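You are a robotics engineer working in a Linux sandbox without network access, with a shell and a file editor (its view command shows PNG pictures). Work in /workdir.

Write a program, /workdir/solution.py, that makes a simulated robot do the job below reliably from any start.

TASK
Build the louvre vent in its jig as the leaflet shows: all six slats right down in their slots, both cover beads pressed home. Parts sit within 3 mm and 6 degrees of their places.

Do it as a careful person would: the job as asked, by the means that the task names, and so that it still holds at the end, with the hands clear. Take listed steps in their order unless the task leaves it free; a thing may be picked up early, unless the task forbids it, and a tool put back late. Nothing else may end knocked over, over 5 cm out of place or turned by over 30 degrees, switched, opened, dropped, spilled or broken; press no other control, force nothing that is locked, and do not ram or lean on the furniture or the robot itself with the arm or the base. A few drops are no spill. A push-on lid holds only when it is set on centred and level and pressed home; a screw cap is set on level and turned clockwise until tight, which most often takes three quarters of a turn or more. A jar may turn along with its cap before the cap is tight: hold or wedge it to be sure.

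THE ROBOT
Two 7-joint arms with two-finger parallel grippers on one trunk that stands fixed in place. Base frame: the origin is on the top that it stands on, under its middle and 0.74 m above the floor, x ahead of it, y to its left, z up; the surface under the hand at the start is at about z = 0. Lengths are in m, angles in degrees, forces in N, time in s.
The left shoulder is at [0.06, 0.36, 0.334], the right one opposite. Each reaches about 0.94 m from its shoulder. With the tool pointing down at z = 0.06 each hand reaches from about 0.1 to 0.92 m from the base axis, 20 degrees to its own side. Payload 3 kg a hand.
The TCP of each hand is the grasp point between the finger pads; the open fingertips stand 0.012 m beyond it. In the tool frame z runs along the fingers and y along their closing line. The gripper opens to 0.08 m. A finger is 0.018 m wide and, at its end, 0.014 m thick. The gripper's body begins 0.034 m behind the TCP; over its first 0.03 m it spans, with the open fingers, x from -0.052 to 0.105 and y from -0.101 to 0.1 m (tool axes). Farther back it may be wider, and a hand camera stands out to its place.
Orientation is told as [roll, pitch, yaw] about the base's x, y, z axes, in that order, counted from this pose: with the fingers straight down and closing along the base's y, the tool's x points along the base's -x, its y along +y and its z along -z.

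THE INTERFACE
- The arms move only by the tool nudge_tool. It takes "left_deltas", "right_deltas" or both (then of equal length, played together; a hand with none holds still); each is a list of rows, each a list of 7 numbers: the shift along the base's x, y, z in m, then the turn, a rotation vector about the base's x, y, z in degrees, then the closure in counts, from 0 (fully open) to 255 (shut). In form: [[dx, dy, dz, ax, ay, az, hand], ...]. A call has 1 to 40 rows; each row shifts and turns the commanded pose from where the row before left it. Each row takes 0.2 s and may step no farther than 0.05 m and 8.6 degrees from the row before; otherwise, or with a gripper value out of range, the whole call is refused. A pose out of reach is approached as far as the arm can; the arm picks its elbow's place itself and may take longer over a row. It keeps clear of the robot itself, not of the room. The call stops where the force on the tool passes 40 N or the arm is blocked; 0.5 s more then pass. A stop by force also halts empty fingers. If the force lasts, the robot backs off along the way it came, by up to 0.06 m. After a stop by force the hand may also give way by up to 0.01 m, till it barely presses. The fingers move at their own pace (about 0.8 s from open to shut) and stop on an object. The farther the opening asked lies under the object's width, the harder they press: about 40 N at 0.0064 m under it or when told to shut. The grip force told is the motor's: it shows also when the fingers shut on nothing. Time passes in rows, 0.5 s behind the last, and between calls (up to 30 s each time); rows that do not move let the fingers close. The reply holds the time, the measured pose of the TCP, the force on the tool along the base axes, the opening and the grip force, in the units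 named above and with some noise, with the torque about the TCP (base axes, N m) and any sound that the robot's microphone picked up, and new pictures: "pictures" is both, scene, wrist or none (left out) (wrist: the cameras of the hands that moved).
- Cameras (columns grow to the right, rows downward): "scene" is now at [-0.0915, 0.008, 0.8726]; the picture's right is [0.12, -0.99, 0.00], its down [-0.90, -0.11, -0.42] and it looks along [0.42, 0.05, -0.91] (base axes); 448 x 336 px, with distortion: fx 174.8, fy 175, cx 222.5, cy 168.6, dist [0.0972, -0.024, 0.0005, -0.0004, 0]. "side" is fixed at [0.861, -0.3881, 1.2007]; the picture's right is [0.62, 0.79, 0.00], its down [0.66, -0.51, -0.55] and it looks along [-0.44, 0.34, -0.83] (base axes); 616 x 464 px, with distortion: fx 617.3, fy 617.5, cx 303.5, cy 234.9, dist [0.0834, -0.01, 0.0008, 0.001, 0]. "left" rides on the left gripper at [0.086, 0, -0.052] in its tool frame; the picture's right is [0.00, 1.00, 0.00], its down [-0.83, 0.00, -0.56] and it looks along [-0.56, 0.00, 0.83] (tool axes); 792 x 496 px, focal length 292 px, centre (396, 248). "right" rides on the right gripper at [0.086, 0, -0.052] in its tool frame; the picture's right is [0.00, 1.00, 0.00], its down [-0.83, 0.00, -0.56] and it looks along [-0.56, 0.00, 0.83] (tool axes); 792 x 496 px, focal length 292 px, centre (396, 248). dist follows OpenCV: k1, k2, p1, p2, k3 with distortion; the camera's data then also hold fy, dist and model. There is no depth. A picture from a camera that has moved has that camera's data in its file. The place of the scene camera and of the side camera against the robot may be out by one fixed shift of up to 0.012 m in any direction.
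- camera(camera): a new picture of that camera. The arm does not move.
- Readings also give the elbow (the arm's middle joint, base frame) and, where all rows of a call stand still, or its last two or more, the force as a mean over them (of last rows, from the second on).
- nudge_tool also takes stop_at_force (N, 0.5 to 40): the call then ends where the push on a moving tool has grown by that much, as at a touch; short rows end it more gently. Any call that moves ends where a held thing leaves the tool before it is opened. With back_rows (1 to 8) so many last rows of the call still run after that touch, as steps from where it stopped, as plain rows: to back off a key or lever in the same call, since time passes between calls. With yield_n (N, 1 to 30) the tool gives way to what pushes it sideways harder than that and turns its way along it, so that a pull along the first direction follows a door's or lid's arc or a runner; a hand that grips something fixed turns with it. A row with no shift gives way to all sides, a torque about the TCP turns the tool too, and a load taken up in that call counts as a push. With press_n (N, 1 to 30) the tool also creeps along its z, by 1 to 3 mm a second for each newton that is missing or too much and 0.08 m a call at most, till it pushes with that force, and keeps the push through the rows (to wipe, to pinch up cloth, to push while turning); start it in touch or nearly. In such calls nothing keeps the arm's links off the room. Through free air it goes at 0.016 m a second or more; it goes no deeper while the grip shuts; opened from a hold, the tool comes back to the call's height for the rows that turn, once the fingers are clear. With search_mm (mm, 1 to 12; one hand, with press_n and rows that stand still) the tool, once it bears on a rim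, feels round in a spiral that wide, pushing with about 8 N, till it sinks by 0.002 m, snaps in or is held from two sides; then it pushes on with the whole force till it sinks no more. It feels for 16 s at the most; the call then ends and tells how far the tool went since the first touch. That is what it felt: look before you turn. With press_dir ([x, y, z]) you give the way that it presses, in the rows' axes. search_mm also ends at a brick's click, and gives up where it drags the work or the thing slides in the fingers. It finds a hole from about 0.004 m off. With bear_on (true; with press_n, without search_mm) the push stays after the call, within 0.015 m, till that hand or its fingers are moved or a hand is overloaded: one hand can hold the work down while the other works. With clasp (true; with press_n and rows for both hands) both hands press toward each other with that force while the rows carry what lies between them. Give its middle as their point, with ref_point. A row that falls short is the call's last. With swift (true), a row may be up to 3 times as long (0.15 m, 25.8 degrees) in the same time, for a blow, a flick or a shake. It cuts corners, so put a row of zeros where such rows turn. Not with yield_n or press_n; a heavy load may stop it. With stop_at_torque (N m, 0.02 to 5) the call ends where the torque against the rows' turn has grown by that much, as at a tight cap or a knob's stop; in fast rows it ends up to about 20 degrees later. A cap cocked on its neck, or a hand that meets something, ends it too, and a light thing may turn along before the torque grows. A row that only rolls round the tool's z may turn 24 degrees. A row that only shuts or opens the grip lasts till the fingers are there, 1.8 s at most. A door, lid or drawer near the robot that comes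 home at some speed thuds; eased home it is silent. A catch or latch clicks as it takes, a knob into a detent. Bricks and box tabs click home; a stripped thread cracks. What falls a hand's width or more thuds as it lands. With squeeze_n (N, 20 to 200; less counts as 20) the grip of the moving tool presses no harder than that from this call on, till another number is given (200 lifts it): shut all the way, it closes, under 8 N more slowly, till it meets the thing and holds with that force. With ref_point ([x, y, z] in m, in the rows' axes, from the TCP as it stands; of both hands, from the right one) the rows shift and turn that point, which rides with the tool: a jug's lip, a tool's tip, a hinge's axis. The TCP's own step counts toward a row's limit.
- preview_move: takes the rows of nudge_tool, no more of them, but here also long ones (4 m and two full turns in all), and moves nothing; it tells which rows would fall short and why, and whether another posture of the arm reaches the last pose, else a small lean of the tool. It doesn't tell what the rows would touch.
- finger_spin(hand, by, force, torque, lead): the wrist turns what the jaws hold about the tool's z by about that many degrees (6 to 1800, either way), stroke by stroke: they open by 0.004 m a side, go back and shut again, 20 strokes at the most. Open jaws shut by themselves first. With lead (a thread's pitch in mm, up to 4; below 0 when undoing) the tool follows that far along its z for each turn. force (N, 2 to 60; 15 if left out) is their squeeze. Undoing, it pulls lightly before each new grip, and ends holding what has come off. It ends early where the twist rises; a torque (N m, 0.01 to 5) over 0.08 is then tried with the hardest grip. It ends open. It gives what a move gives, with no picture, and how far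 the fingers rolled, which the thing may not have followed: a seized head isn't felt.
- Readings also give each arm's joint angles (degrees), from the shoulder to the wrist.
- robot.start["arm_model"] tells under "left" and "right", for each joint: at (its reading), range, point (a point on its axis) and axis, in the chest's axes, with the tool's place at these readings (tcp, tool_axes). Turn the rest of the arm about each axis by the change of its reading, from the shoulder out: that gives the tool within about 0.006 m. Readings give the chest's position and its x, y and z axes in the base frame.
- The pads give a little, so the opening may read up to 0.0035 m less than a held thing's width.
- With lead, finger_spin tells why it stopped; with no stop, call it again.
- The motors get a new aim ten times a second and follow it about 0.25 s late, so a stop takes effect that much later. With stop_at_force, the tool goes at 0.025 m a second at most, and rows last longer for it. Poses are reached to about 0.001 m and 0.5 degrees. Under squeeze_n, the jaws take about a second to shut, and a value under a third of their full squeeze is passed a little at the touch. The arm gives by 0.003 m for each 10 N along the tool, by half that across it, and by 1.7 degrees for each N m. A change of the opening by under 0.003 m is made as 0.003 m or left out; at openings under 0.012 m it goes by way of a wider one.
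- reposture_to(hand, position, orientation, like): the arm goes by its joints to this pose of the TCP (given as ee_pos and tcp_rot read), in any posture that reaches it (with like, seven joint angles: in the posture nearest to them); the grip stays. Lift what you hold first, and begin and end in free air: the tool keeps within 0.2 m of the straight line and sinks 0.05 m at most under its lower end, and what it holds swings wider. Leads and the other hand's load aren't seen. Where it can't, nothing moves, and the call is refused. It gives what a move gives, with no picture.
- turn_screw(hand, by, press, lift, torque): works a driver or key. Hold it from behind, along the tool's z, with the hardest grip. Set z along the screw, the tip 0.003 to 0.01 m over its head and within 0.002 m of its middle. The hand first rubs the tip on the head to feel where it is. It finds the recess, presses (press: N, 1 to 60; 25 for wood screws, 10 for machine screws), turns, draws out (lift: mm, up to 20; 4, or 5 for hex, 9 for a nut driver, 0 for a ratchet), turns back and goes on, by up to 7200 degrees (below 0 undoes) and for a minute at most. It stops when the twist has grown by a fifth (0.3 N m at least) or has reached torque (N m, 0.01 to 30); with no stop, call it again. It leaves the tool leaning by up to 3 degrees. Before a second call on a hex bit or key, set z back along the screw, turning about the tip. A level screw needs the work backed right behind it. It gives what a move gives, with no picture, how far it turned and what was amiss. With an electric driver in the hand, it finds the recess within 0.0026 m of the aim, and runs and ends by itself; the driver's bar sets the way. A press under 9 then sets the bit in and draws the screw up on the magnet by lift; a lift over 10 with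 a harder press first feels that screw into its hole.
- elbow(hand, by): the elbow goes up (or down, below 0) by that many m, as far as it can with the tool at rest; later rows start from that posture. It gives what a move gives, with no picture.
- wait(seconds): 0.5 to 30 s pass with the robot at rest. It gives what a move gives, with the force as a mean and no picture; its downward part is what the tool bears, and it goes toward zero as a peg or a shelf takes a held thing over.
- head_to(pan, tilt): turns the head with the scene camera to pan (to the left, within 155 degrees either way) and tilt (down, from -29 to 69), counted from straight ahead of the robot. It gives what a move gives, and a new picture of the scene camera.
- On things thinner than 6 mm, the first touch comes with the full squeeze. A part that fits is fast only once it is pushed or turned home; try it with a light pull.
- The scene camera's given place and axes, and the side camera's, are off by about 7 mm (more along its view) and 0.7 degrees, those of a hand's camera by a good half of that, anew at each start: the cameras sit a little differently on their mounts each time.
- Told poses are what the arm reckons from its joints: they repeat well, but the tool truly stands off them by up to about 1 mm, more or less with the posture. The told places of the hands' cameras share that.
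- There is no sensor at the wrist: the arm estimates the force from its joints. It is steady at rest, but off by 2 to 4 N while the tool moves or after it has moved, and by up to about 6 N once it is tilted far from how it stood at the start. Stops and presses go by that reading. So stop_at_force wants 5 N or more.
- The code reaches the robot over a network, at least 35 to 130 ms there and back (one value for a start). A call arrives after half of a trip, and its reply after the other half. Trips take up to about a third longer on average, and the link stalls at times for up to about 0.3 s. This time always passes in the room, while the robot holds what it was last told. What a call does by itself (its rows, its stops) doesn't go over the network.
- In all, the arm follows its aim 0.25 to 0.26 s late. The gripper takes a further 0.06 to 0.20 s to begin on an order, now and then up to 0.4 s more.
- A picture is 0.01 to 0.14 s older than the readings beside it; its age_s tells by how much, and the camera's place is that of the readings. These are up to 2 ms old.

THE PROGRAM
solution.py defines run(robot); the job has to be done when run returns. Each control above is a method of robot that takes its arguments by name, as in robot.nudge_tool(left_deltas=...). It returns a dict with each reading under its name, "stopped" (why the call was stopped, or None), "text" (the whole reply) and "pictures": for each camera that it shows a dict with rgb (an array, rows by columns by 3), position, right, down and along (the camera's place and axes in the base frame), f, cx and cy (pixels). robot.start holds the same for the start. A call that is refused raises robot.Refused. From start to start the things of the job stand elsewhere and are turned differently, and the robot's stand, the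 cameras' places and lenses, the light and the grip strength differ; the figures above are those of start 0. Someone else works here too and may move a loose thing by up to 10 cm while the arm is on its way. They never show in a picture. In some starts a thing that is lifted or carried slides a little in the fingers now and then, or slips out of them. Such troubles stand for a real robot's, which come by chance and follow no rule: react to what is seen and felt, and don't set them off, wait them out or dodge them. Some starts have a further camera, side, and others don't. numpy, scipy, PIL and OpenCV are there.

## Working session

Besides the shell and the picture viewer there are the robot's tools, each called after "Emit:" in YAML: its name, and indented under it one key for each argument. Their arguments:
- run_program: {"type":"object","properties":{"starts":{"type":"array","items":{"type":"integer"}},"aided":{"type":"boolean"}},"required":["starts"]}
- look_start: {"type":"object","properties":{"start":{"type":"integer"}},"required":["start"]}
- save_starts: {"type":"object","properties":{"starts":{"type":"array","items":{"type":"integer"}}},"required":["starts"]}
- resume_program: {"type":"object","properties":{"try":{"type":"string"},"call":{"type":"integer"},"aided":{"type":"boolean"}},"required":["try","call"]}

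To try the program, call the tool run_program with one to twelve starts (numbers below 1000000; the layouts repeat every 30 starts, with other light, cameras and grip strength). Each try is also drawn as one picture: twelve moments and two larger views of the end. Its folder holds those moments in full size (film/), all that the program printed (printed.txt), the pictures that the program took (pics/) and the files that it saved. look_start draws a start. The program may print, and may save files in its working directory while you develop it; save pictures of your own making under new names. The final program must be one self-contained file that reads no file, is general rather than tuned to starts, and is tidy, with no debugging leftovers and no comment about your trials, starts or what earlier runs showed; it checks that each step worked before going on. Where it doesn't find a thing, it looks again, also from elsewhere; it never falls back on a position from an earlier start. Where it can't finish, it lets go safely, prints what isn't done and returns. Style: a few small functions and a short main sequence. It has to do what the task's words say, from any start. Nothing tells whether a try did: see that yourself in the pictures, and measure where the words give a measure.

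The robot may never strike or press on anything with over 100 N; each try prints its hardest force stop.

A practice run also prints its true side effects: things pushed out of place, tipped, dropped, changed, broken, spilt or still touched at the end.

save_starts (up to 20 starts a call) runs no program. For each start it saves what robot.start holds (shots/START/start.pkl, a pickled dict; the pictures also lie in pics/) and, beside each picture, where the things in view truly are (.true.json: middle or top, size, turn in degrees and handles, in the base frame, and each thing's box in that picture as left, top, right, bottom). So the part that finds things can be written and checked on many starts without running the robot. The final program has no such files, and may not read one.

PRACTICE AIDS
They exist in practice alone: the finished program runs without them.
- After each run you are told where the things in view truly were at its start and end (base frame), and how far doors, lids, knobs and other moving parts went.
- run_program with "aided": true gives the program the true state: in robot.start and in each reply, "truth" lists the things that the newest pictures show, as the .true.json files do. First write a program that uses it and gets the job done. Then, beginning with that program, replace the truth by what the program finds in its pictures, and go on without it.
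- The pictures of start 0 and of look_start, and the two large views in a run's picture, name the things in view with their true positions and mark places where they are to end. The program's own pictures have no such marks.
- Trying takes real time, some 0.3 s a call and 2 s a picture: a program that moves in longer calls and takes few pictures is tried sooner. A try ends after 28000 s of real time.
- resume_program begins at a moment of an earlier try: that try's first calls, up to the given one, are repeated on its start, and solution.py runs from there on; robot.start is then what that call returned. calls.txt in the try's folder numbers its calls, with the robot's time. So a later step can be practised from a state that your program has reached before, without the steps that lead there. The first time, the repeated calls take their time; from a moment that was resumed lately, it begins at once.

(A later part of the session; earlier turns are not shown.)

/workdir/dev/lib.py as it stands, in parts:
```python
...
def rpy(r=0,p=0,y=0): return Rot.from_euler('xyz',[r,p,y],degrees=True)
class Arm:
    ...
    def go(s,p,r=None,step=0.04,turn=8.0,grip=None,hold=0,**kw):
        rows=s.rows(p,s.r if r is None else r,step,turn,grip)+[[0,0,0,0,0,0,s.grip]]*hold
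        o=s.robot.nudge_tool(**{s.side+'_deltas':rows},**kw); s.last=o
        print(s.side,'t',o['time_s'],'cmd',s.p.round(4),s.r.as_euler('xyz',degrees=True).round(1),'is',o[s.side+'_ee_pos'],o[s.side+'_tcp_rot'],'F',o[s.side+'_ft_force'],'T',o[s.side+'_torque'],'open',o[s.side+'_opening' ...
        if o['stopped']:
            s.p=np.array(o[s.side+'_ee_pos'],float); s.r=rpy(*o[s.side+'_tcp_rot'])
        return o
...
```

View /workdir/dev/fit.png

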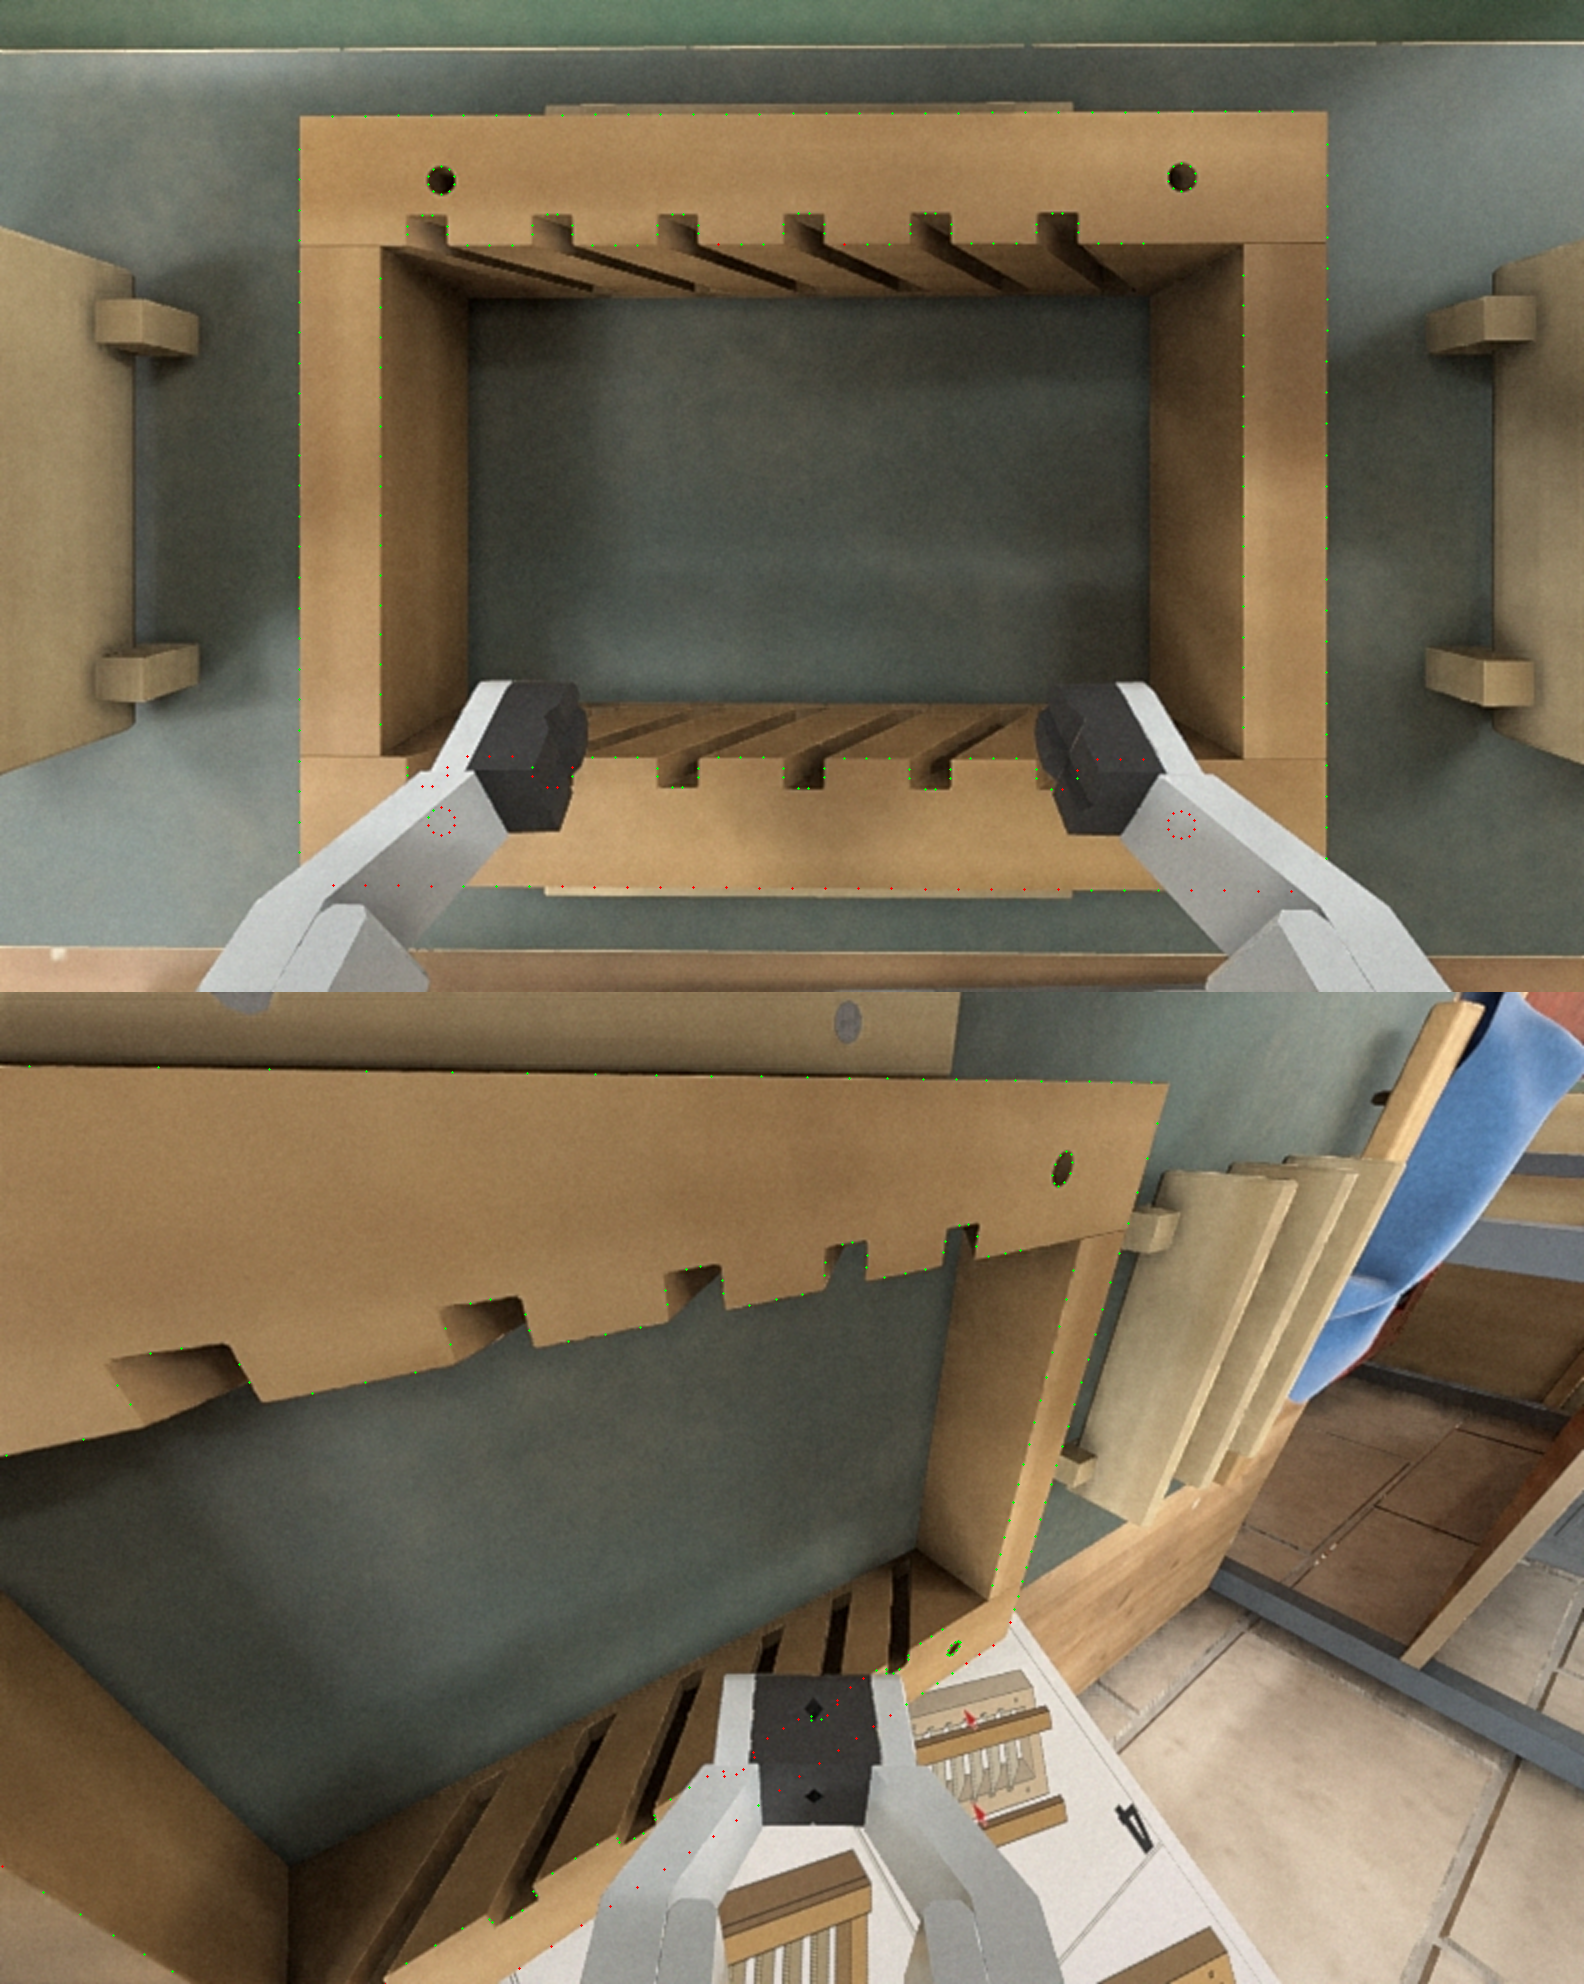

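```bash
cd /workdir; cat >> dev/lib.py <<'E'
def tr(o,name='louvre slat',near=None):
    for t in o.get('truth',[]):
        if t['name']==name and (near is None or np.linalg.norm(np.array(t['centre'][:2])-near)<0.04): print('   TRUE',{k:v for k,v in t.items() if k not in('name','box')})
E
cat dev/lib.py > solution.py; cat >> solution.py <<'E'
def run(robot):
    L=Arm(robot,'left'); R=Arm(robot,'right')
    fx,fy=0.31,0.07
    L.go([0.4,0.4,0.35])
    R.go([0.39,-0.16,0.3],grip=180)
    for k,(sy,th) in enumerate(((-0.125,35),(-0.175,33),(-0.225,30))):
        R.go([0.39,sy,0.13],rpy(),grip=180)
        R.go([fx,sy,0.12],rpy())
        R.go([fx,sy,0.067],step=0.02,hold=2,pictures='wrist')
        o=R.go([fx,sy,0.067],grip=255,pictures='wrist'); tr(o,near=[fx,sy])
        o=R.go([fx,sy,0.125],step=0.02,hold=2,pictures='wrist'); tr(o,near=[fx,sy])
        t=np.radians(th); u=np.array([0,np.sin(t),-np.cos(t)]); n=np.array([0,np.cos(t),np.sin(t)]); d=np.array([0,1,-1])/2**.5
        tip=np.array([fx,fy+0.0567-0.029*k+0.00467,0.056])
        l=0.0015+(0.0066-0.006*np.cos(np.radians(45-th)))/np.sin(np.radians(45-th))
        end=tip-0.003*n+l*u-0.044*u
        pre=end-0.016*d+np.array([0,1,1])/2**.5*0.0003
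        R.go(pre+[0,0,0.03],rpy(th,0,0))
        o=R.go(pre,step=0.01,hold=2,pictures='wrist'); tr(o,near=tip[:2])
        o=R.go(end,step=0.001,stop_at_force=6,pictures='wrist'); tr(o,near=tip[:2])
        o=R.go(R.p,grip=190,pictures='wrist'); tr(o,near=tip[:2])
        o=R.go(R.p-0.03*u,step=0.01,hold=2,pictures='wrist'); tr(o,near=tip[:2])
        R.go(R.p+[0,0,0.02])
E
```

```text
(no output)
```

Emit:
run_program:
  starts: [0]
  aided: true

```text
start 0: the program ran to its end; ended at 65 s after 35 calls; force stops 0; side effects: none; picture: runs/006_start0/film.png
truly, at the start (base frame, m): louvre slat middle [0.31, 0.265, 0.043], turned -90.0 degrees; louvre slat middle [0.31, 0.315, 0.043], turned -90.0 degrees; louvre slat middle [0.31, 0.365, 0.043], turned -90.0 degrees; louvre slat middle [0.31, -0.125, 0.043], turned -90.0 degrees; louvre slat middle [0.31, -0.175, 0.043], turned -90.0 degrees; louvre slat middle [0.31, -0.225, 0.043], turned -90.0 degrees; cover bead middle [0.31, -0.3, 0.033], turned 0.0 degrees; cover bead middle [0.31, 0.44, 0.033], turned 0.0 degrees; louvre vent leaflet middle [0.564, 0.061, 0.133], turned -88.0 degrees; louvre frame middle [0.31, 0.07, 0.038], turned -90.0 degrees
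truly, at the end (base frame, m): louvre slat middle [0.31, 0.265, 0.043], turned -90.0 degrees; louvre slat middle [0.31, 0.315, 0.043], turned -90.0 degrees; louvre slat middle [0.31, 0.365, 0.043], turned -90.0 degrees; louvre slat middle [0.31, 0.145, 0.039], turned -90.0 degrees; louvre slat middle [0.31, 0.116, 0.039], turned -90.0 degrees; louvre slat middle [0.31, 0.087, 0.039], turned -90.0 degrees; cover bead middle [0.31, -0.3, 0.033], turned 0.0 degrees; cover bead middle [0.31, 0.44, 0.033], turned 0.0 degrees; louvre frame middle [0.31, 0.071, 0.038], turned -90.0 degrees; louvre vent kit board middle [0.31, 0.07, 0.018], turned -90.0 degrees; louvre vent leaflet middle [0.564, 0.061, 0.133], turned -88.0 degrees; blue buffing cloth middle [0.301, 0.605, 0.018], its own corners [[0.192, 0.576, 0.001], [0.3, 0.602, 0.001], [0.421, 0.672, 0.001], [0.324, 0.541, 0.001]], 26% lying open
 -26.3] None
   TRUE {'centre': [0.31, -0.224, 0.044], 'size': [0.006, 0.131, 0.04], 'yaw': -90.0, 'tilt': 2, 'foot_top_z': [0.024, 0.064]}
right t 53.3 cmd [ 0.31  -0.225  0.125] [0. 0. 0.] is [0.3094, -0.2236, 0.1239] [0.1, 0.0, 0.0] F [0.2, 0.4, 0.3] T [-0.04, -0.01, -0.12] open 0.0051 39.7 stop None [-28.7, -45.2, 78.4, 170.8, 70.1, 47.7, -16.6] None
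   TRUE {'centre': [0.309, -0.224, 0.101], 'size': [0.006, 0.131, 0.04], 'yaw': -90.0, 'tilt': 1, 'foot_top_z': [0.081, 0.122]}
right t 55.3 cmd [0.31   0.04   0.1301] [30.  0.  0.] is [0.3095, 0.0423, 0.1284] [30.0, -0.2, 0.1] F [-2.9, 1.9, 2.4] T [-0.31, -0.41, -0.11] open 0.0051 39.4 stop None [-41.0, -35.3, 102.4, 146.5, 103.5, 43.4, -20.7] None
right t 57.1 cmd [0.31   0.04   0.1001] [30.  0.  0.] is [0.3095, 0.0417, 0.0983] [29.9, -0.1, 0.1] F [-2.9, 2.0, 2.3] T [-0.32, -0.44, -0.09] open 0.0051 40.1 stop None [-46.5, -39.0, 108.9, 145.2, 109.2, 45.2, -24.2] None
   TRUE {'centre': [0.31, 0.053, 0.079], 'size': [0.006, 0.131, 0.04], 'yaw': -90.0, 'tilt': 29, 'foot_top_z': [0.06, 0.098]}
right t 61.6 cmd [0.31   0.0511 0.0886] [30.  0.  0.] is [0.3097, 0.0533, 0.0868] [29.9, -0.1, 0.0] F [-4.0, 0.3, 2.8] T [-0.34, -0.72, -0.25] open 0.0051 40.0 stop stopped in row 17 (right hand): the force on the tool changed by as much as was asked; the commanded pose now lies on the row's line, as far along as the tool got [-48.8, -41.4, 112.0, 143.1, 111.1, 45.8, -24.0] None
   TRUE {'centre': [0.31, 0.064, 0.067], 'size': [0.006, 0.131, 0.04], 'yaw': -90.0, 'tilt': 29, 'foot_top_z': [0.049, 0.086]}
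right t 62.6 cmd [0.3097 0.0533 0.0868] [29.9 -0.1  0. ] is [0.3097, 0.0534, 0.0868] [29.9, -0.1, 0.0] F [-4.1, 1.0, 3.0] T [-0.33, -0.71, -0.22] open 0.0201 0.1 stop None [-48.8, -41.4, 112.0, 143.1, 111.1, 45.8, -24.0] None
   TRUE {'centre': [0.31, 0.087, 0.039], 'size': [0.006, 0.131, 0.04], 'yaw': -90.0, 'tilt': 46, 'foot_top_z': [0.023, 0.055]}
right t 64.2 cmd [0.3097 0.0383 0.1128] [29.9 -0.1  0. ] is [0.3096, 0.0385, 0.1126] [29.9, -0.1, 0.0] F [-2.4, 3.4, 2.2] T [-0.33, -0.42, -0.09] open 0.0201 0.1 stop None [-43.8, -36.9, 105.6, 146.3, 106.4, 44.2, -22.9] None
   TRUE {'centre': [0.31, 0.087, 0.039], 'size': [0.006, 0.131, 0.04], 'yaw': -90.0, 'tilt': 46, 'foot_top_z': [0.023, 0.055]}
right t 65.0 cmd [0.3097 0.0383 0.1328] [29.9 -0.1  0. ] is [0.3088, 0.0385, 0.1328] [29.9, -0.1, 0.1] F [-2.2, 1.5, 2.5] T [-0.37, -0.31, -0.12] open 0.0201 0.0 stop None [-39.6, -34.3, 100.8, 147.2, 102.3, 42.9, -20.3] None
```

```bash
cd /workdir; cat > dev/pr.sh <<'E'
#!/bin/bash
sed -e 's/stopped in row/row/; s/the force on the tool changed by as much as was asked.*got/TOUCH/; s/.size.: \[[^]]*\], //' $1/printed.txt | cut -c1-${2:-230}
E
chmod +x dev/pr.sh; dev/pr.sh runs/006_start0 | head -42; ls runs/006_start0/pics | grep png | tr '\n' ' '
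```

```text
left t 1.5 cmd [0.4  0.4  0.35] [0. 0. 0.] is [0.4001, 0.4002, 0.3498] [0.0, -0.1, 0.0] F [1.3, 0.4, -1.5] T [0.02, 0.35, -0.05] open 0.0799 0.1 stop None [-5.0, -38.3, -1.6, 151.7, -1.0, 66.5, -5.8] None
right t 3.1 cmd [ 0.39 -0.16  0.3 ] [0. 0. 0.] is [0.3895, -0.1606, 0.2998] [0.0, -0.1, 0.0] F [0.0, 1.5, 0.9] T [-0.12, -0.14, -0.06] open 0.0231 0.0 stop None [21.2, -26.9, 9.7, 150.6, 5.3, 56.1, 26.9] None
right t 4.6 cmd [ 0.39  -0.125  0.13 ] [0. 0. 0.] is [0.389, -0.1253, 0.1296] [0.0, 0.1, 0.0] F [-1.3, 0.1, 0.7] T [-0.01, -0.3, 0.01] open 0.0231 0.0 stop None [20.5, -0.4, 15.0, 155.6, 0.3, 24.8, 35.2] None
right t 5.8 cmd [ 0.31  -0.125  0.12 ] [0. 0. 0.] is [0.3092, -0.1254, 0.1203] [0.1, -0.1, 0.0] F [-0.5, 0.3, -1.1] T [-0.01, -0.09, -0.02] open 0.0231 0.0 stop None [25.8, -7.6, 19.4, 166.7, 7.1, 20.5, 38.4] None
right t 7.4 cmd [ 0.31  -0.125  0.067] [0. 0. 0.] is [0.3095, -0.1247, 0.0666] [0.1, 0.0, 0.0] F [-0.8, 0.1, 0.5] T [-0.16, -0.22, 0.02] open 0.0231 0.2 stop None [24.0, 6.1, 16.4, 165.2, -10.6, 9.1, 50.7] None
right t 8.6 cmd [ 0.31  -0.125  0.067] [0. 0. 0.] is [0.3095, -0.1247, 0.0666] [0.1, 0.0, 0.0] F [-0.7, 0.2, 0.3] T [-0.17, -0.22, 0.03] open 0.0051 40.0 stop None [24.0, 6.1, 16.4, 165.2, -10.6, 9.1, 50.7] None
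   TRUE {'centre': [0.31, -0.125, 0.043], 'yaw': -90.0, 'tilt': 1, 'foot_top_z': [0.023, 0.063]}
right t 10.2 cmd [ 0.31  -0.125  0.125] [0. 0. 0.] is [0.3092, -0.1252, 0.1251] [0.1, 0.0, 0.0] F [-0.3, 1.3, -0.7] T [-0.23, -0.15, -0.06] open 0.0051 40.3 stop None [24.0, -8.8, 21.6, 166.5, 8.8, 21.9, 37.1] None
   TRUE {'centre': [0.31, -0.125, 0.102], 'yaw': -90.0, 'tilt': 1, 'foot_top_z': [0.081, 0.122]}
right t 12.7 cmd [0.31   0.0957 0.1274] [35.  0.  0.] is [0.3097, 0.0948, 0.1272] [34.8, 0.0, -0.2] F [-3.3, 1.1, 3.0] T [-0.31, -0.48, -0.09] open 0.0051 39.7 stop None [33.3, 16.9, 32.5, 135.7, 101.9, 6.5, -37.8] None
right t 15.0 cmd [0.31   0.0957 0.0974] [35.  0.  0.] is [0.3094, 0.0955, 0.0974] [34.8, 0.0, -0.2] F [-2.7, 2.0, 1.7] T [-0.37, -0.44, -0.17] open 0.0051 40.0 stop None [36.1, 21.9, 28.8, 132.2, 112.4, 6.4, -50.3] None
   TRUE {'centre': [0.31, 0.109, 0.078], 'yaw': -90.0, 'tilt': 35, 'foot_top_z': [0.06, 0.097]}
right t 19.0 cmd [0.31   0.1068 0.0858] [35.  0.  0.] is [0.3093, 0.1077, 0.085] [34.8, 0.0, -0.2] F [-3.6, 0.5, 3.5] T [-0.31, -0.58, -0.08] open 0.0051 39.8 stop None [38.5, 25.2, 27.0, 129.0, 115.2, 5.8, -53.6] None
   TRUE {'centre': [0.31, 0.121, 0.066], 'yaw': -90.0, 'tilt': 35, 'foot_top_z': [0.047, 0.084]}
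right t 20.0 cmd [0.31   0.1068 0.0858] [35.  0.  0.] is [0.3094, 0.1077, 0.0861] [34.8, 0.0, -0.2] F [-2.7, 1.4, 3.4] T [-0.42, -0.49, -0.19] open 0.0201 0.0 stop None [38.4, 25.0, 27.2, 129.1, 115.0, 5.8, -53.2] None
   TRUE {'centre': [0.31, 0.144, 0.039], 'yaw': -90.0, 'tilt': 46, 'foot_top_z': [0.023, 0.055]}
right t 21.6 cmd [0.31   0.0896 0.1104] [35.  0.  0.] is [0.3092, 0.0901, 0.1099] [34.8, 0.0, -0.2] F [-2.8, 2.2, 2.4] T [-0.22, -0.3, -0.17] open 0.0201 0.1 stop None [34.6, 19.3, 30.3, 134.4, 108.6, 6.8, -45.9] None
   TRUE {'centre': [0.31, 0.144, 0.039], 'yaw': -90.0, 'tilt': 46, 'foot_top_z': [0.023, 0.055]}
right t 22.4 cmd [0.31   0.0896 0.1304] [35.  0.  0.] is [0.3095, 0.09, 0.13] [34.7, 0.0, -0.2] F [-5.0, 1.2, 1.6] T [-0.18, -0.47, -0.19] open 0.0201 0.0 stop None [32.9, 15.8, 32.5, 136.8, 101.1, 7.1, -37.0] None
right t 25.1 cmd [ 0.39  -0.175  0.13 ] [0. 0. 0.] is [0.3894, -0.1734, 0.1295] [-0.2, 0.2, 0.3] F [-1.2, 1.3, 1.6] T [-0.07, -0.23, 0.1] open 0.0231 0.1 stop None [17.0, -4.0, 13.0, 160.1, 2.0, 24.0, 27.9] None
right t 26.3 cmd [ 0.31  -0.175  0.12 ] [0. 0. 0.] is [0.3087, -0.1741, 0.1189] [-0.1, -0.2, 0.2] F [-0.2, 0.9, 0.4] T [-0.08, -0.16, 0.02] open 0.0231 0.0 stop None [23.4, -12.2, 16.5, 172.2, 9.7, 19.7, 30.2] None
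right t 28.6 cmd [ 0.31  -0.175  0.067] [0. 0. 0.] is [0.3094, -0.1736, 0.0663] [-0.1, 0.0, 0.2] F [-0.5, 0.4, 0.1] T [-0.16, -0.22, 0.01] open 0.0231 0.0 stop None [18.3, 3.0, 16.1, 170.6, -8.0, 6.6, 42.2] None
right t 29.8 cmd [ 0.31  -0.175  0.067] [0. 0. 0.] is [0.3094, -0.1736, 0.0663] [-0.1, 0.0, 0.2] F [-0.7, 0.3, 0.1] T [-0.17, -0.24, 0.0] open 0.0051 39.9 stop None [18.3, 3.0, 16.1, 170.6, -8.0, 6.6, 42.2] None
   TRUE {'centre': [0.31, -0.174, 0.043], 'yaw': -90.0, 'tilt': 1, 'foot_top_z': [0.023, 0.063]}
right t 31.4 cmd [ 0.31  -0.175  0.125] [0. 0. 0.] is [0.3087, -0.174, 0.1242] [-0.1, 0.0, 0.2] F [-0.6, -1.5, 0.0] T [0.12, -0.18, -0.04] open 0.0051 40.4 stop None [21.4, -13.7, 19.1, 172.0, 12.0, 21.4, 28.7] None
   TRUE {'centre': [0.309, -0.175, 0.101], 'yaw': -90.0, 'tilt': 1, 'foot_top_z': [0.081, 0.121]}
right t 33.5 cmd [0.31   0.0675 0.1286] [33.  0.  0.] is [0.3087, 0.068, 0.1276] [32.9, -0.1, 0.0] F [-3.0, -0.4, 1.8] T [-0.19, -0.48, -0.11] open 0.0051 40.1 stop None [42.7, 12.2, 21.5, 140.5, 98.7, 10.0, -33.6] None
right t 35.1 cmd [0.31   0.0675 0.0986] [33.  0.  0.] is [0.3092, 0.0679, 0.0977] [32.8, -0.1, 0.0] F [-3.4, 0.8, 2.9] T [-0.24, -0.45, -0.15] open 0.0051 39.7 stop None [43.6, 17.6, 20.0, 137.2, 108.4, 9.7, -45.1] None
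   TRUE {'centre': [0.31, 0.08, 0.078], 'yaw': -90.0, 'tilt': 32, 'foot_top_z': [0.059, 0.097]}
right t 39.1 cmd [0.31   0.0786 0.0871] [33.  0.  0.] is [0.3098, 0.0798, 0.0859] [32.8, -0.1, 0.0] F [-5.3, -0.4, 3.3] T [-0.31, -0.65, -0.24] open 0.0051 40.3 stop None [44.8, 20.8, 19.3, 134.2, 110.9, 8.9, -47.8] None
   TRUE {'centre': [0.311, 0.092, 0.066], 'yaw': -90.0, 'tilt': 33, 'foot_top_z': [0.048, 0.085]}
right t 40.1 cmd [0.31   0.0786 0.0871] [33.  0.  0.] is [0.3098, 0.0798, 0.0858] [32.8, -0.1, 0.0] F [-4.8, 0.7, 3.0] T [-0.31, -0.56, -0.17] open 0.0201 0.1 stop None [44.8, 20.8, 19.3, 134.2, 110.9, 8.9, -47.8] None
   TRUE {'centre': [0.31, 0.115, 0.039], 'yaw': -90.0, 'tilt': 46, 'foot_top_z': [0.023, 0.055]}
right t 41.7 cmd [0.31   0.0623 0.1122] [33.  0.  0.] is [0.3093, 0.0635, 0.1108] [32.8, -0.1, 0.0] F [-2.5, 1.4, 2.2] T [-0.22, -0.35, -0.08] open 0.0201 0.1 stop None [42.7, 14.8, 20.8, 139.3, 104.4, 10.0, -40.6] None
   TRUE {'centre': [0.31, 0.115, 0.039], 'yaw': -90.0, 'tilt': 46, 'foot_top_z': [0.023, 0.055]}
right t 42.5 cmd [0.31   0.0623 0.1322] [33.  0.  0.] is [0.309, 0.0638, 0.1308] [32.8, -0.1, 0.0] F [-3.2, 1.4, 0.6] T [-0.21, -0.46, -0.2] open 0.0201 0.1 stop None [42.1, 11.2, 21.9, 141.4, 97.5, 10.4, -32.4] None
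right t 45.4 cmd [ 0.39  -0.225  0.13 ] [0. 0. 0.] is [0.3898, -0.2229, 0.1285] [-0.1, 0.0, 0.0] F [-1.5, 0.7, 1.3] T [-0.07, -0.14, -0.03] open 0.0231 0.1 stop None [15.8, -6.9, 7.3, 164.0, 2.0, 22.9, 21.2] None
right t 47.4 cmd [ 0.31  -0.225  0.12 ] [0. 0. 0.] is [0.3092, -0.2228, 0.1187] [0.1, 0.0, 0.0] F [-0.2, 0.7, 0.1] T [-0.05, -0.13, -0.02] open 0.0231 0.0 stop None [-13.9, -23.6, 58.2, 173.8, 48.0, 27.4, -2.6] None
right t 50.5 cmd [ 0.31  -0.225  0.067] [0. 0. 0.] is [0.3091, -0.2235, 0.0651] [0.1, 0.0, 0.0] F [-1.3, 1.3, 0.1] T [-0.15, -0.1, -0.01] open 0.0231 0.1 stop None [-47.2, -39.1, 101.4, 167.1, 85.3, 38.3, -26.5] None
right t 51.7 cmd [ 0.31  -0.225  0.067] [0. 0. 0.] is [0.3095, -0.2237, 0.0661] [0.0, 0.0, 0.0] F [-1.5, 0.1, 0.4] T [-0.12, -0.16, -0.14] open 0.0051 39.6 stop None [-47.0, -39.1, 101.0, 167.1, 84.9, 38.4, -26.3] None
   TRUE {'centre': [0.31, -0.224, 0.044], 'yaw': -90.0, 'tilt': 2, 'foot_top_z': [0.024, 0.064]}
right t 53.3 cmd [ 0.31  -0.225  0.125] [0. 0. 0.] is [0.3094, -0.2236, 0.1239] [0.1, 0.0, 0.0] F [0.2, 0.4, 0.3] T [-0.04, -0.01, -0.12] open 0.0051 39.7 stop None [-28.7, -45.2, 78.4, 170.8, 70.1, 47.7, -16.6] None
000_left.png 000_right.png 000_scene.png 000_side.png 006_right.png 007_right.png 008_right.png 011_right.png 012_right.png 014_right.png 015_right.png 020_right.png 021_right.png 022_right.png 025_right.png 026_right.png 028_right.png 029_right.png 034_right.png 036_right.png 037_right.png 039_right.png 041_right.png 042_right.png 044_right.png 
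```

```bash
cd /workdir; cat > dev/tile.py <<'E'
import sys,cv2,numpy as np
out=sys.argv[1]; n=int(sys.argv[2]); sc=float(sys.argv[3]); ims=[]
for f in sys.argv[4:]:
    im=cv2.imread(f); im=cv2.resize(im,(int(792*sc),int(496*sc)),interpolation=cv2.INTER_AREA if sc<1 else cv2.INTER_CUBIC); cv2.putText(im,f.split('/')[-1][:-4],(5,20),0,0.6,(0,255,255),2); ims.append(im)
while len(ims)%n: ims.append(ims[0]*0)
cv2.imwrite(out,np.vstack([np.hstack(ims[i:i+n]) for i in range(0,len(ims),n)]))
E
python3 dev/tile.py dev/t.png 2 1 runs/006_start0/pics/{007,008,025,026,028,044}_right.png
```

```text
(no output)
```

View /workdir/dev/t.png

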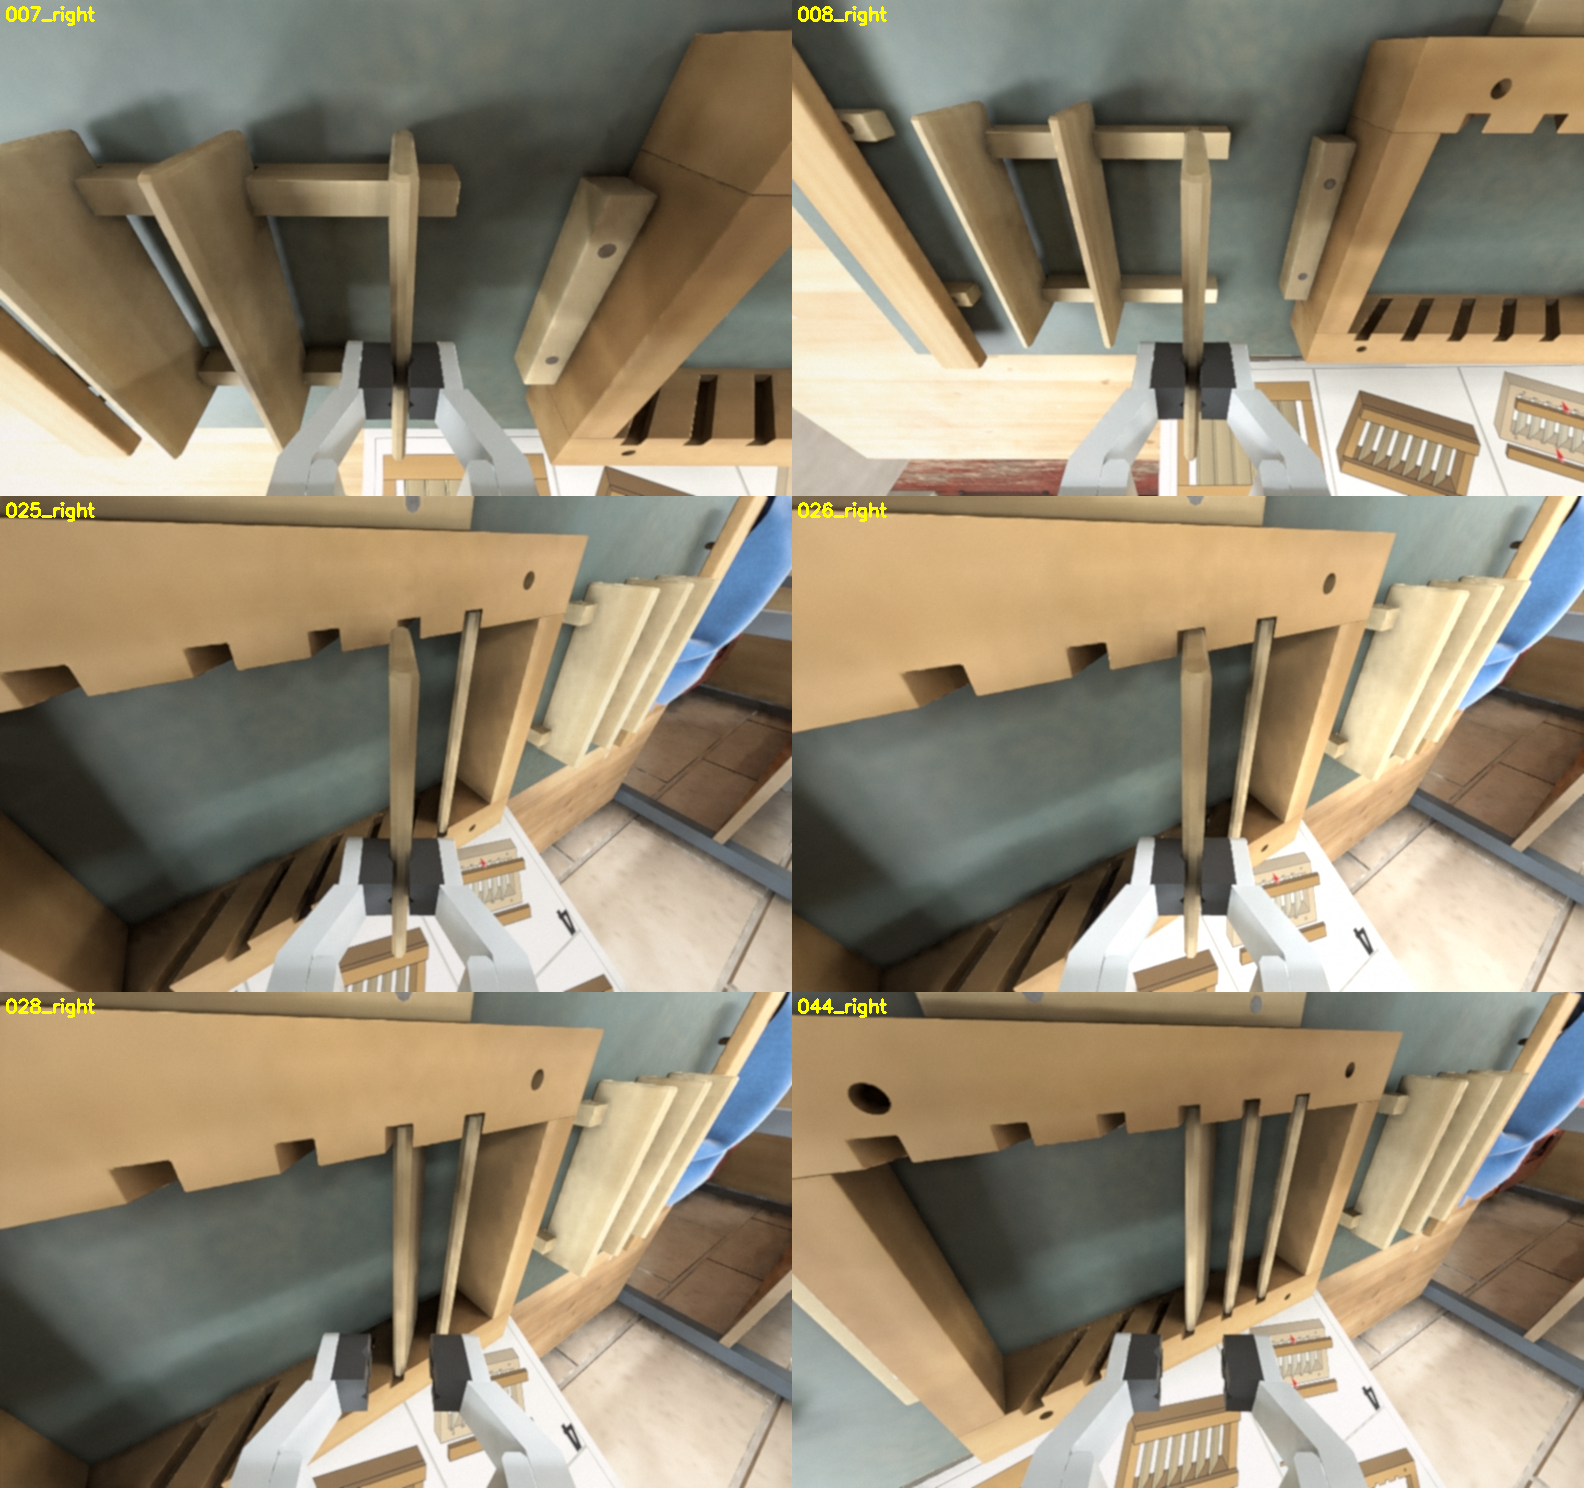

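```bash
cd /workdir; cat > dev/lib.py <<'E'
import numpy as np, pickle, json
from scipy.spatial.transform import Rotation as Rot
R0=np.diag([-1.,1.,-1.])
np.set_printoptions(suppress=True,linewidth=200)
def rpy(r=0,p=0,y=0): return Rot.from_euler('xyz',[r,p,y],degrees=True)
class Arm:
    def __init__(s,robot,side):
        s.robot=robot; s.side=side; s.last=robot.start; s.grip=0; s.read(robot.start)
    def read(s,o):
        s.last=o; s.p=np.array(o[s.side+'_ee_pos'],float); s.r=rpy(*o[s.side+'_tcp_rot'])
    def rows(s,p,r,step=0.04,turn=8.0,grip=None):
        if grip is not None: s.grip=grip
        d=np.array(p,float)-s.p; w=(r*s.r.inv()).as_rotvec(degrees=True)
        n=int(max(1,np.ceil(np.linalg.norm(d)/step),np.ceil(np.linalg.norm(w)/turn)))
        return [[*map(float,d/n),*map(float,w/n),s.grip]]*n
    def go(s,p,r=None,step=0.04,turn=8.0,grip=None,hold=0,tag='',**kw):
        r=s.r if r is None else r
        rows=s.rows(p,r,step,turn,grip)+[[0,0,0,0,0,0,s.grip]]*hold
        o=s.robot.nudge_tool(**{s.side+'_deltas':rows},**kw); s.read(o)
        e=(s.p-p)*1000
        print(s.side[0],tag,'t',o['time_s'],np.round(p,4),'err',e.round(1),(s.r*r.inv()).as_rotvec(degrees=True).round(1),'F',o[s.side+'_ft_force'],'op',o[s.side+'_opening'],o[s.side+'_grip_force'],np.round(o[s.side+'_joint angles']).astype(int),o['stopped'] or '', o.get('sound') or '', 'SHORT' if np.linalg.norm(e)>4 and not o['stopped'] else '')
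        return o
    def fine(s,p,r=None,**kw):
        r=s.r if r is None else r
        s.go(p,r,step=0.02)
        return s.go(p,r,hold=1,**kw)
    def cam_at(s,c,r,**kw):
        p=np.array(c)-r.apply(R0@np.array([0.086,0,-0.052]))
        return s.go(p,r,hold=2,pictures='wrist',**kw)
def tr(o,name='louvre slat',near=None,arm=None):
    for t in o.get('truth',[]):
        if t['name']==name and (near is None or np.linalg.norm(np.array(t['centre'][:2])-near[:2])<0.03): 
            print('   TRUE',t['centre'],t['yaw'],t['tilt'],t['foot_top_z'],'' if arm is None else ('in hand',(arm.r.inv().apply(t['centre']-arm.p)*1000).round(1)))
E
cat dev/lib.py > solution.py; cat >> solution.py <<'E'
def run(robot):
    L=Arm(robot,'left'); R=Arm(robot,'right')
    b=[t['centre'] for t in robot.start['truth'] if t['name']=='cover bead']
    fx,fy=b[0][0],(b[0][1]+b[1][1])/2
    L.go([0.42,0.42,0.35]); R.go([0.42,-0.42,0.35])
    def park(A,sg):
        A.go([0.40,A.p[1],0.2]); A.go([0.42,sg*0.42,0.3],rpy())
    for A,sg,ks in ((R,-1,(0,1,2)),(L,1,(3,4,5))):
        A.go([0.40,fy,0.33],rpy(),grip=0)
        A.cam_at([fx,fy,0.40],rpy(0,34,0))
        A.cam_at([fx,fy,0.22],rpy(0,34,0))
        A.go([fx+0.02,fy,0.16],rpy(0,20,-sg*70),hold=2,pictures='wrist')
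        A.go([fx,fy-0.03,0.14],rpy(33,0,0),hold=2,pictures='wrist')
        for j,k in enumerate(ks):
            sy=fy+sg*(0.195+0.05*j); th=32
            A.go([0.39,sy,0.13],rpy(),grip=180)
            A.go([fx,sy,0.11],rpy(),hold=1,pictures='wrist')
            A.fine([fx,sy,0.067],rpy())
            o=A.go(A.p,grip=255,pictures='wrist',tag='grip'); tr(o,near=A.p,arm=A)
            o=A.go([fx,sy,0.125],step=0.02,hold=2,pictures='wrist',tag='lifted'); tr(o,near=A.p,arm=A)
            t=np.radians(th); u=np.array([0,np.sin(t),-np.cos(t)]); n=np.array([0,np.cos(t),np.sin(t)]); d=np.array([0,1,-1])/2**.5
            tip=np.array([fx,fy+0.0567-0.029*k+0.00467,0.056])
            l=0.0015+(0.0066-0.006*np.cos(np.radians(45-th)))/np.sin(np.radians(45-th))
            end=tip-0.003*n+l*u-0.044*u
            pre=end-0.016*d+np.array([0,1,1])/2**.5*0.0003
            A.go(pre+[0,0,0.03],rpy(th,0,0))
            o=A.fine(pre,rpy(th,0,0),pictures='wrist',tag='pre'); tr(o,near=tip,arm=A)
            o=A.go(end,rpy(th,0,0),step=0.001,stop_at_force=6,tag='in')
            o=A.go(A.p,grip=190)
            o=A.go(A.p-0.03*u,step=0.01,hold=2,pictures='wrist',tag='off'); tr(o,near=tip)
            A.go(A.p+[0,0,0.02])
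        park(A,sg)
    for A,sg in ((L,1),(R,-1)):
        by=fy+sg*0.37; pit=rpy(0,25,0)
        A.go([0.38,by,0.16],pit,grip=80)
        A.go([fx-0.02,by,0.11],pit,hold=1,pictures='wrist')
        A.fine([fx-0.02,by,0.0457],pit)
        o=A.go(A.p,grip=255,pictures='wrist',tag='grip'); tr(o,'cover bead',near=A.p,arm=A)
        o=A.go([fx-0.02,by,0.11],step=0.02,hold=2,pictures='wrist',tag='lifted'); tr(o,'cover bead',near=A.p,arm=A)
        r=rpy(0,25,-sg*90); c=np.array([fx+sg*0.074,fy,0.056])
        end=c+[0,sg*0.02,0.0457-0.033]
        A.go([fx,fy+sg*0.2,0.13],pit)
        A.go(end+[0,0,0.05],r)
        o=A.fine(end+[0,0,0.016],r,pictures='wrist',tag='pre'); tr(o,'cover bead',near=c,arm=A)
        o=A.go(end+[0,0,0.003],r,step=0.001,stop_at_force=12,pictures='wrist',tag='in'); tr(o,'cover bead',near=c,arm=A)
        o=A.go(A.p,grip=100)
        o=A.go(A.p+[0,0,0.04],hold=2,pictures='wrist',tag='off'); tr(o,'cover bead',near=c)
        r=rpy(0,0,-sg*90)
        for dy in (0.07,-0.07):
            A.go(c+[0,dy,0.04],r,grip=255,hold=2)
            o=A.go(c+[0,dy,0.010],r,step=0.001,stop_at_force=28,pictures='wrist',tag='press'); tr(o,'cover bead')
            A.go(c+[0,dy,0.04],r)
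        A.go(A.p+[0,0,0.08])
        A.go([fx+0.03,fy,0.2],rpy())
        A.cam_at([fx,fy,0.22],rpy(0,34,0))
        park(A,sg)
E
```

```text
(no output)
```

Emit:
run_program:
  starts: [1]
  aided: true

```text
start 1: the program crashed; ended at 128 s after 76 calls; force stops 0; side effects: vent slat1 is still touched; picture: runs/007_start1/film.png
truly, at the start (base frame, m): louvre slat middle [0.31, 0.215, 0.043], turned -90.0 degrees; louvre slat middle [0.31, 0.265, 0.043], turned -90.0 degrees; louvre slat middle [0.31, 0.315, 0.043], turned -90.0 degrees; louvre slat middle [0.31, -0.175, 0.043], turned -90.0 degrees; louvre slat middle [0.31, -0.225, 0.043], turned -90.0 degrees; louvre slat middle [0.31, -0.275, 0.043], turned -90.0 degrees; cover bead middle [0.31, -0.35, 0.033], turned 0.0 degrees; cover bead middle [0.31, 0.39, 0.033], turned 0.0 degrees; louvre vent leaflet middle [0.559, -0.038, 0.133], turned -90.0 degrees
truly, at the end (base frame, m): louvre slat middle [0.31, 0.007, 0.039], turned -90.0 degrees; louvre slat middle [0.311, 0.0, 0.105], turned -90.0 degrees; louvre slat middle [0.31, 0.315, 0.043], turned -90.0 degrees; louvre slat middle [0.31, 0.094, 0.039], turned -90.0 degrees; louvre slat middle [0.31, 0.065, 0.039], turned -90.0 degrees; louvre slat middle [0.31, 0.036, 0.039], turned -90.0 degrees; cover bead middle [0.31, -0.35, 0.033], turned 0.0 degrees; cover bead middle [0.31, 0.39, 0.033], turned 0.0 degrees; louvre frame middle [0.31, 0.021, 0.038], turned -90.0 degrees; louvre vent kit board middle [0.31, 0.02, 0.018], turned -90.0 degrees; louvre vent leaflet middle [0.559, -0.038, 0.133], turned -90.0 degrees
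  15  62  50]   
l off t 113.4 [ 0.3103 -0.0451  0.1138] err [ 0.1  0.7 -0.5] [0. 0. 0.] F [0.6, 0.0, -0.8] op 0.0206 0.0 [-67 -36 128 120  14  66  51]   
   TRUE [0.31, 0.007, 0.039] -90.0 46 [0.023, 0.055] 
l  t 114.2 [ 0.3104 -0.0444  0.1333] err [0. 0. 0.] [ 0.1 -0.1  0. ] F [0.5, -0.7, -1.7] op 0.0206 0.1 [-65 -34 126 120  12  68  52]   
l  t 117.0 [0.39  0.265 0.13 ] err [-0.2 -0.1  0.5] [-0.2 -0.   0.2] F [0.6, -0.4, 0.3] op 0.0238 0.2 [-20 -12  41 166  20  24   3]   
l  t 118.6 [0.31  0.265 0.11 ] err [ 0.7 -0.4  0.2] [ 0.4 -0.  -0.2] F [0.7, 0.5, 0.2] op 0.0238 0.1 [-33 -37  77 174  68  38 -23]   
l  t 119.8 [0.31  0.265 0.067] err [ 0.2 -0.3 -0.4] [-0.3 -0.1  0.3] F [-0.5, -0.1, 0.8] op 0.0238 0.1 [-55 -24 100 170  79  24 -32]   
l  t 120.7 [0.31  0.265 0.067] err [-0.6  0.5  0.2] [ 0.   0.4 -0.2] F [-0.2, 0.1, 0.5] op 0.0238 0.1 [-54 -24  99 171  78  25 -31]   
l grip t 121.9 [0.3094 0.2655 0.0672] err [0.1 0.  0. ] [0. 0. 0.] F [-0.2, 0.0, 0.4] op 0.0049 38.0 [-54 -24  99 171  78  25 -31]   
   TRUE [0.31, 0.265, 0.043] -90.0 1 [0.023, 0.063] ('in hand', array([  0.7,  -0.5, -24.2]))
l lifted t 123.7 [0.31  0.265 0.125] err [-0.3 -0.3  0.8] [ 0.3 -0.3  0.1] F [0.6, 0.5, -1.5] op 0.0049 37.9 [-31 -47  76 174  70  49 -23]   
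   TRUE [0.31, 0.265, 0.102] -90.0 1 [0.081, 0.122] ('in hand', array([  0.3,   0.2, -23.8]))
l  t 125.9 [ 0.31   -0.069   0.1291] err [-0.1 58.6 -0.6] [-5.9  0.2 -0.1] F [0.6, -0.3, -0.9] op 0.0049 38.9 [-46 -50 106 129  36  67  32]   SHORT
l  t 126.7 [ 0.31   -0.069   0.0991] err [ 0.1 58.5 28.2] [-5.9  0.2  0. ] F [0.7, -0.3, -0.5] op 0.0049 37.6 [-46 -50 106 129  37  67  32]   SHORT
l pre t 127.4 [ 0.31   -0.069   0.0991] err [ 0.1 58.6 28.2] [-5.9  0.2  0. ] F [0.6, -0.3, -0.5] op 0.0049 38.4 [-46 -50 106 129  37  67  32]   SHORT
Traceback (most recent call last):
  File "solution.py", line 61, in run
    o=A.go(end,rpy(th,0,0),step=0.001,stop_at_force=6,tag='in')
  File "solution.py", line 19, in go
    o=s.robot.nudge_tool(**{s.side+'_deltas':rows},**kw); s.read(o)
Refused: the rows must be a list of 1 to 40 entries
```

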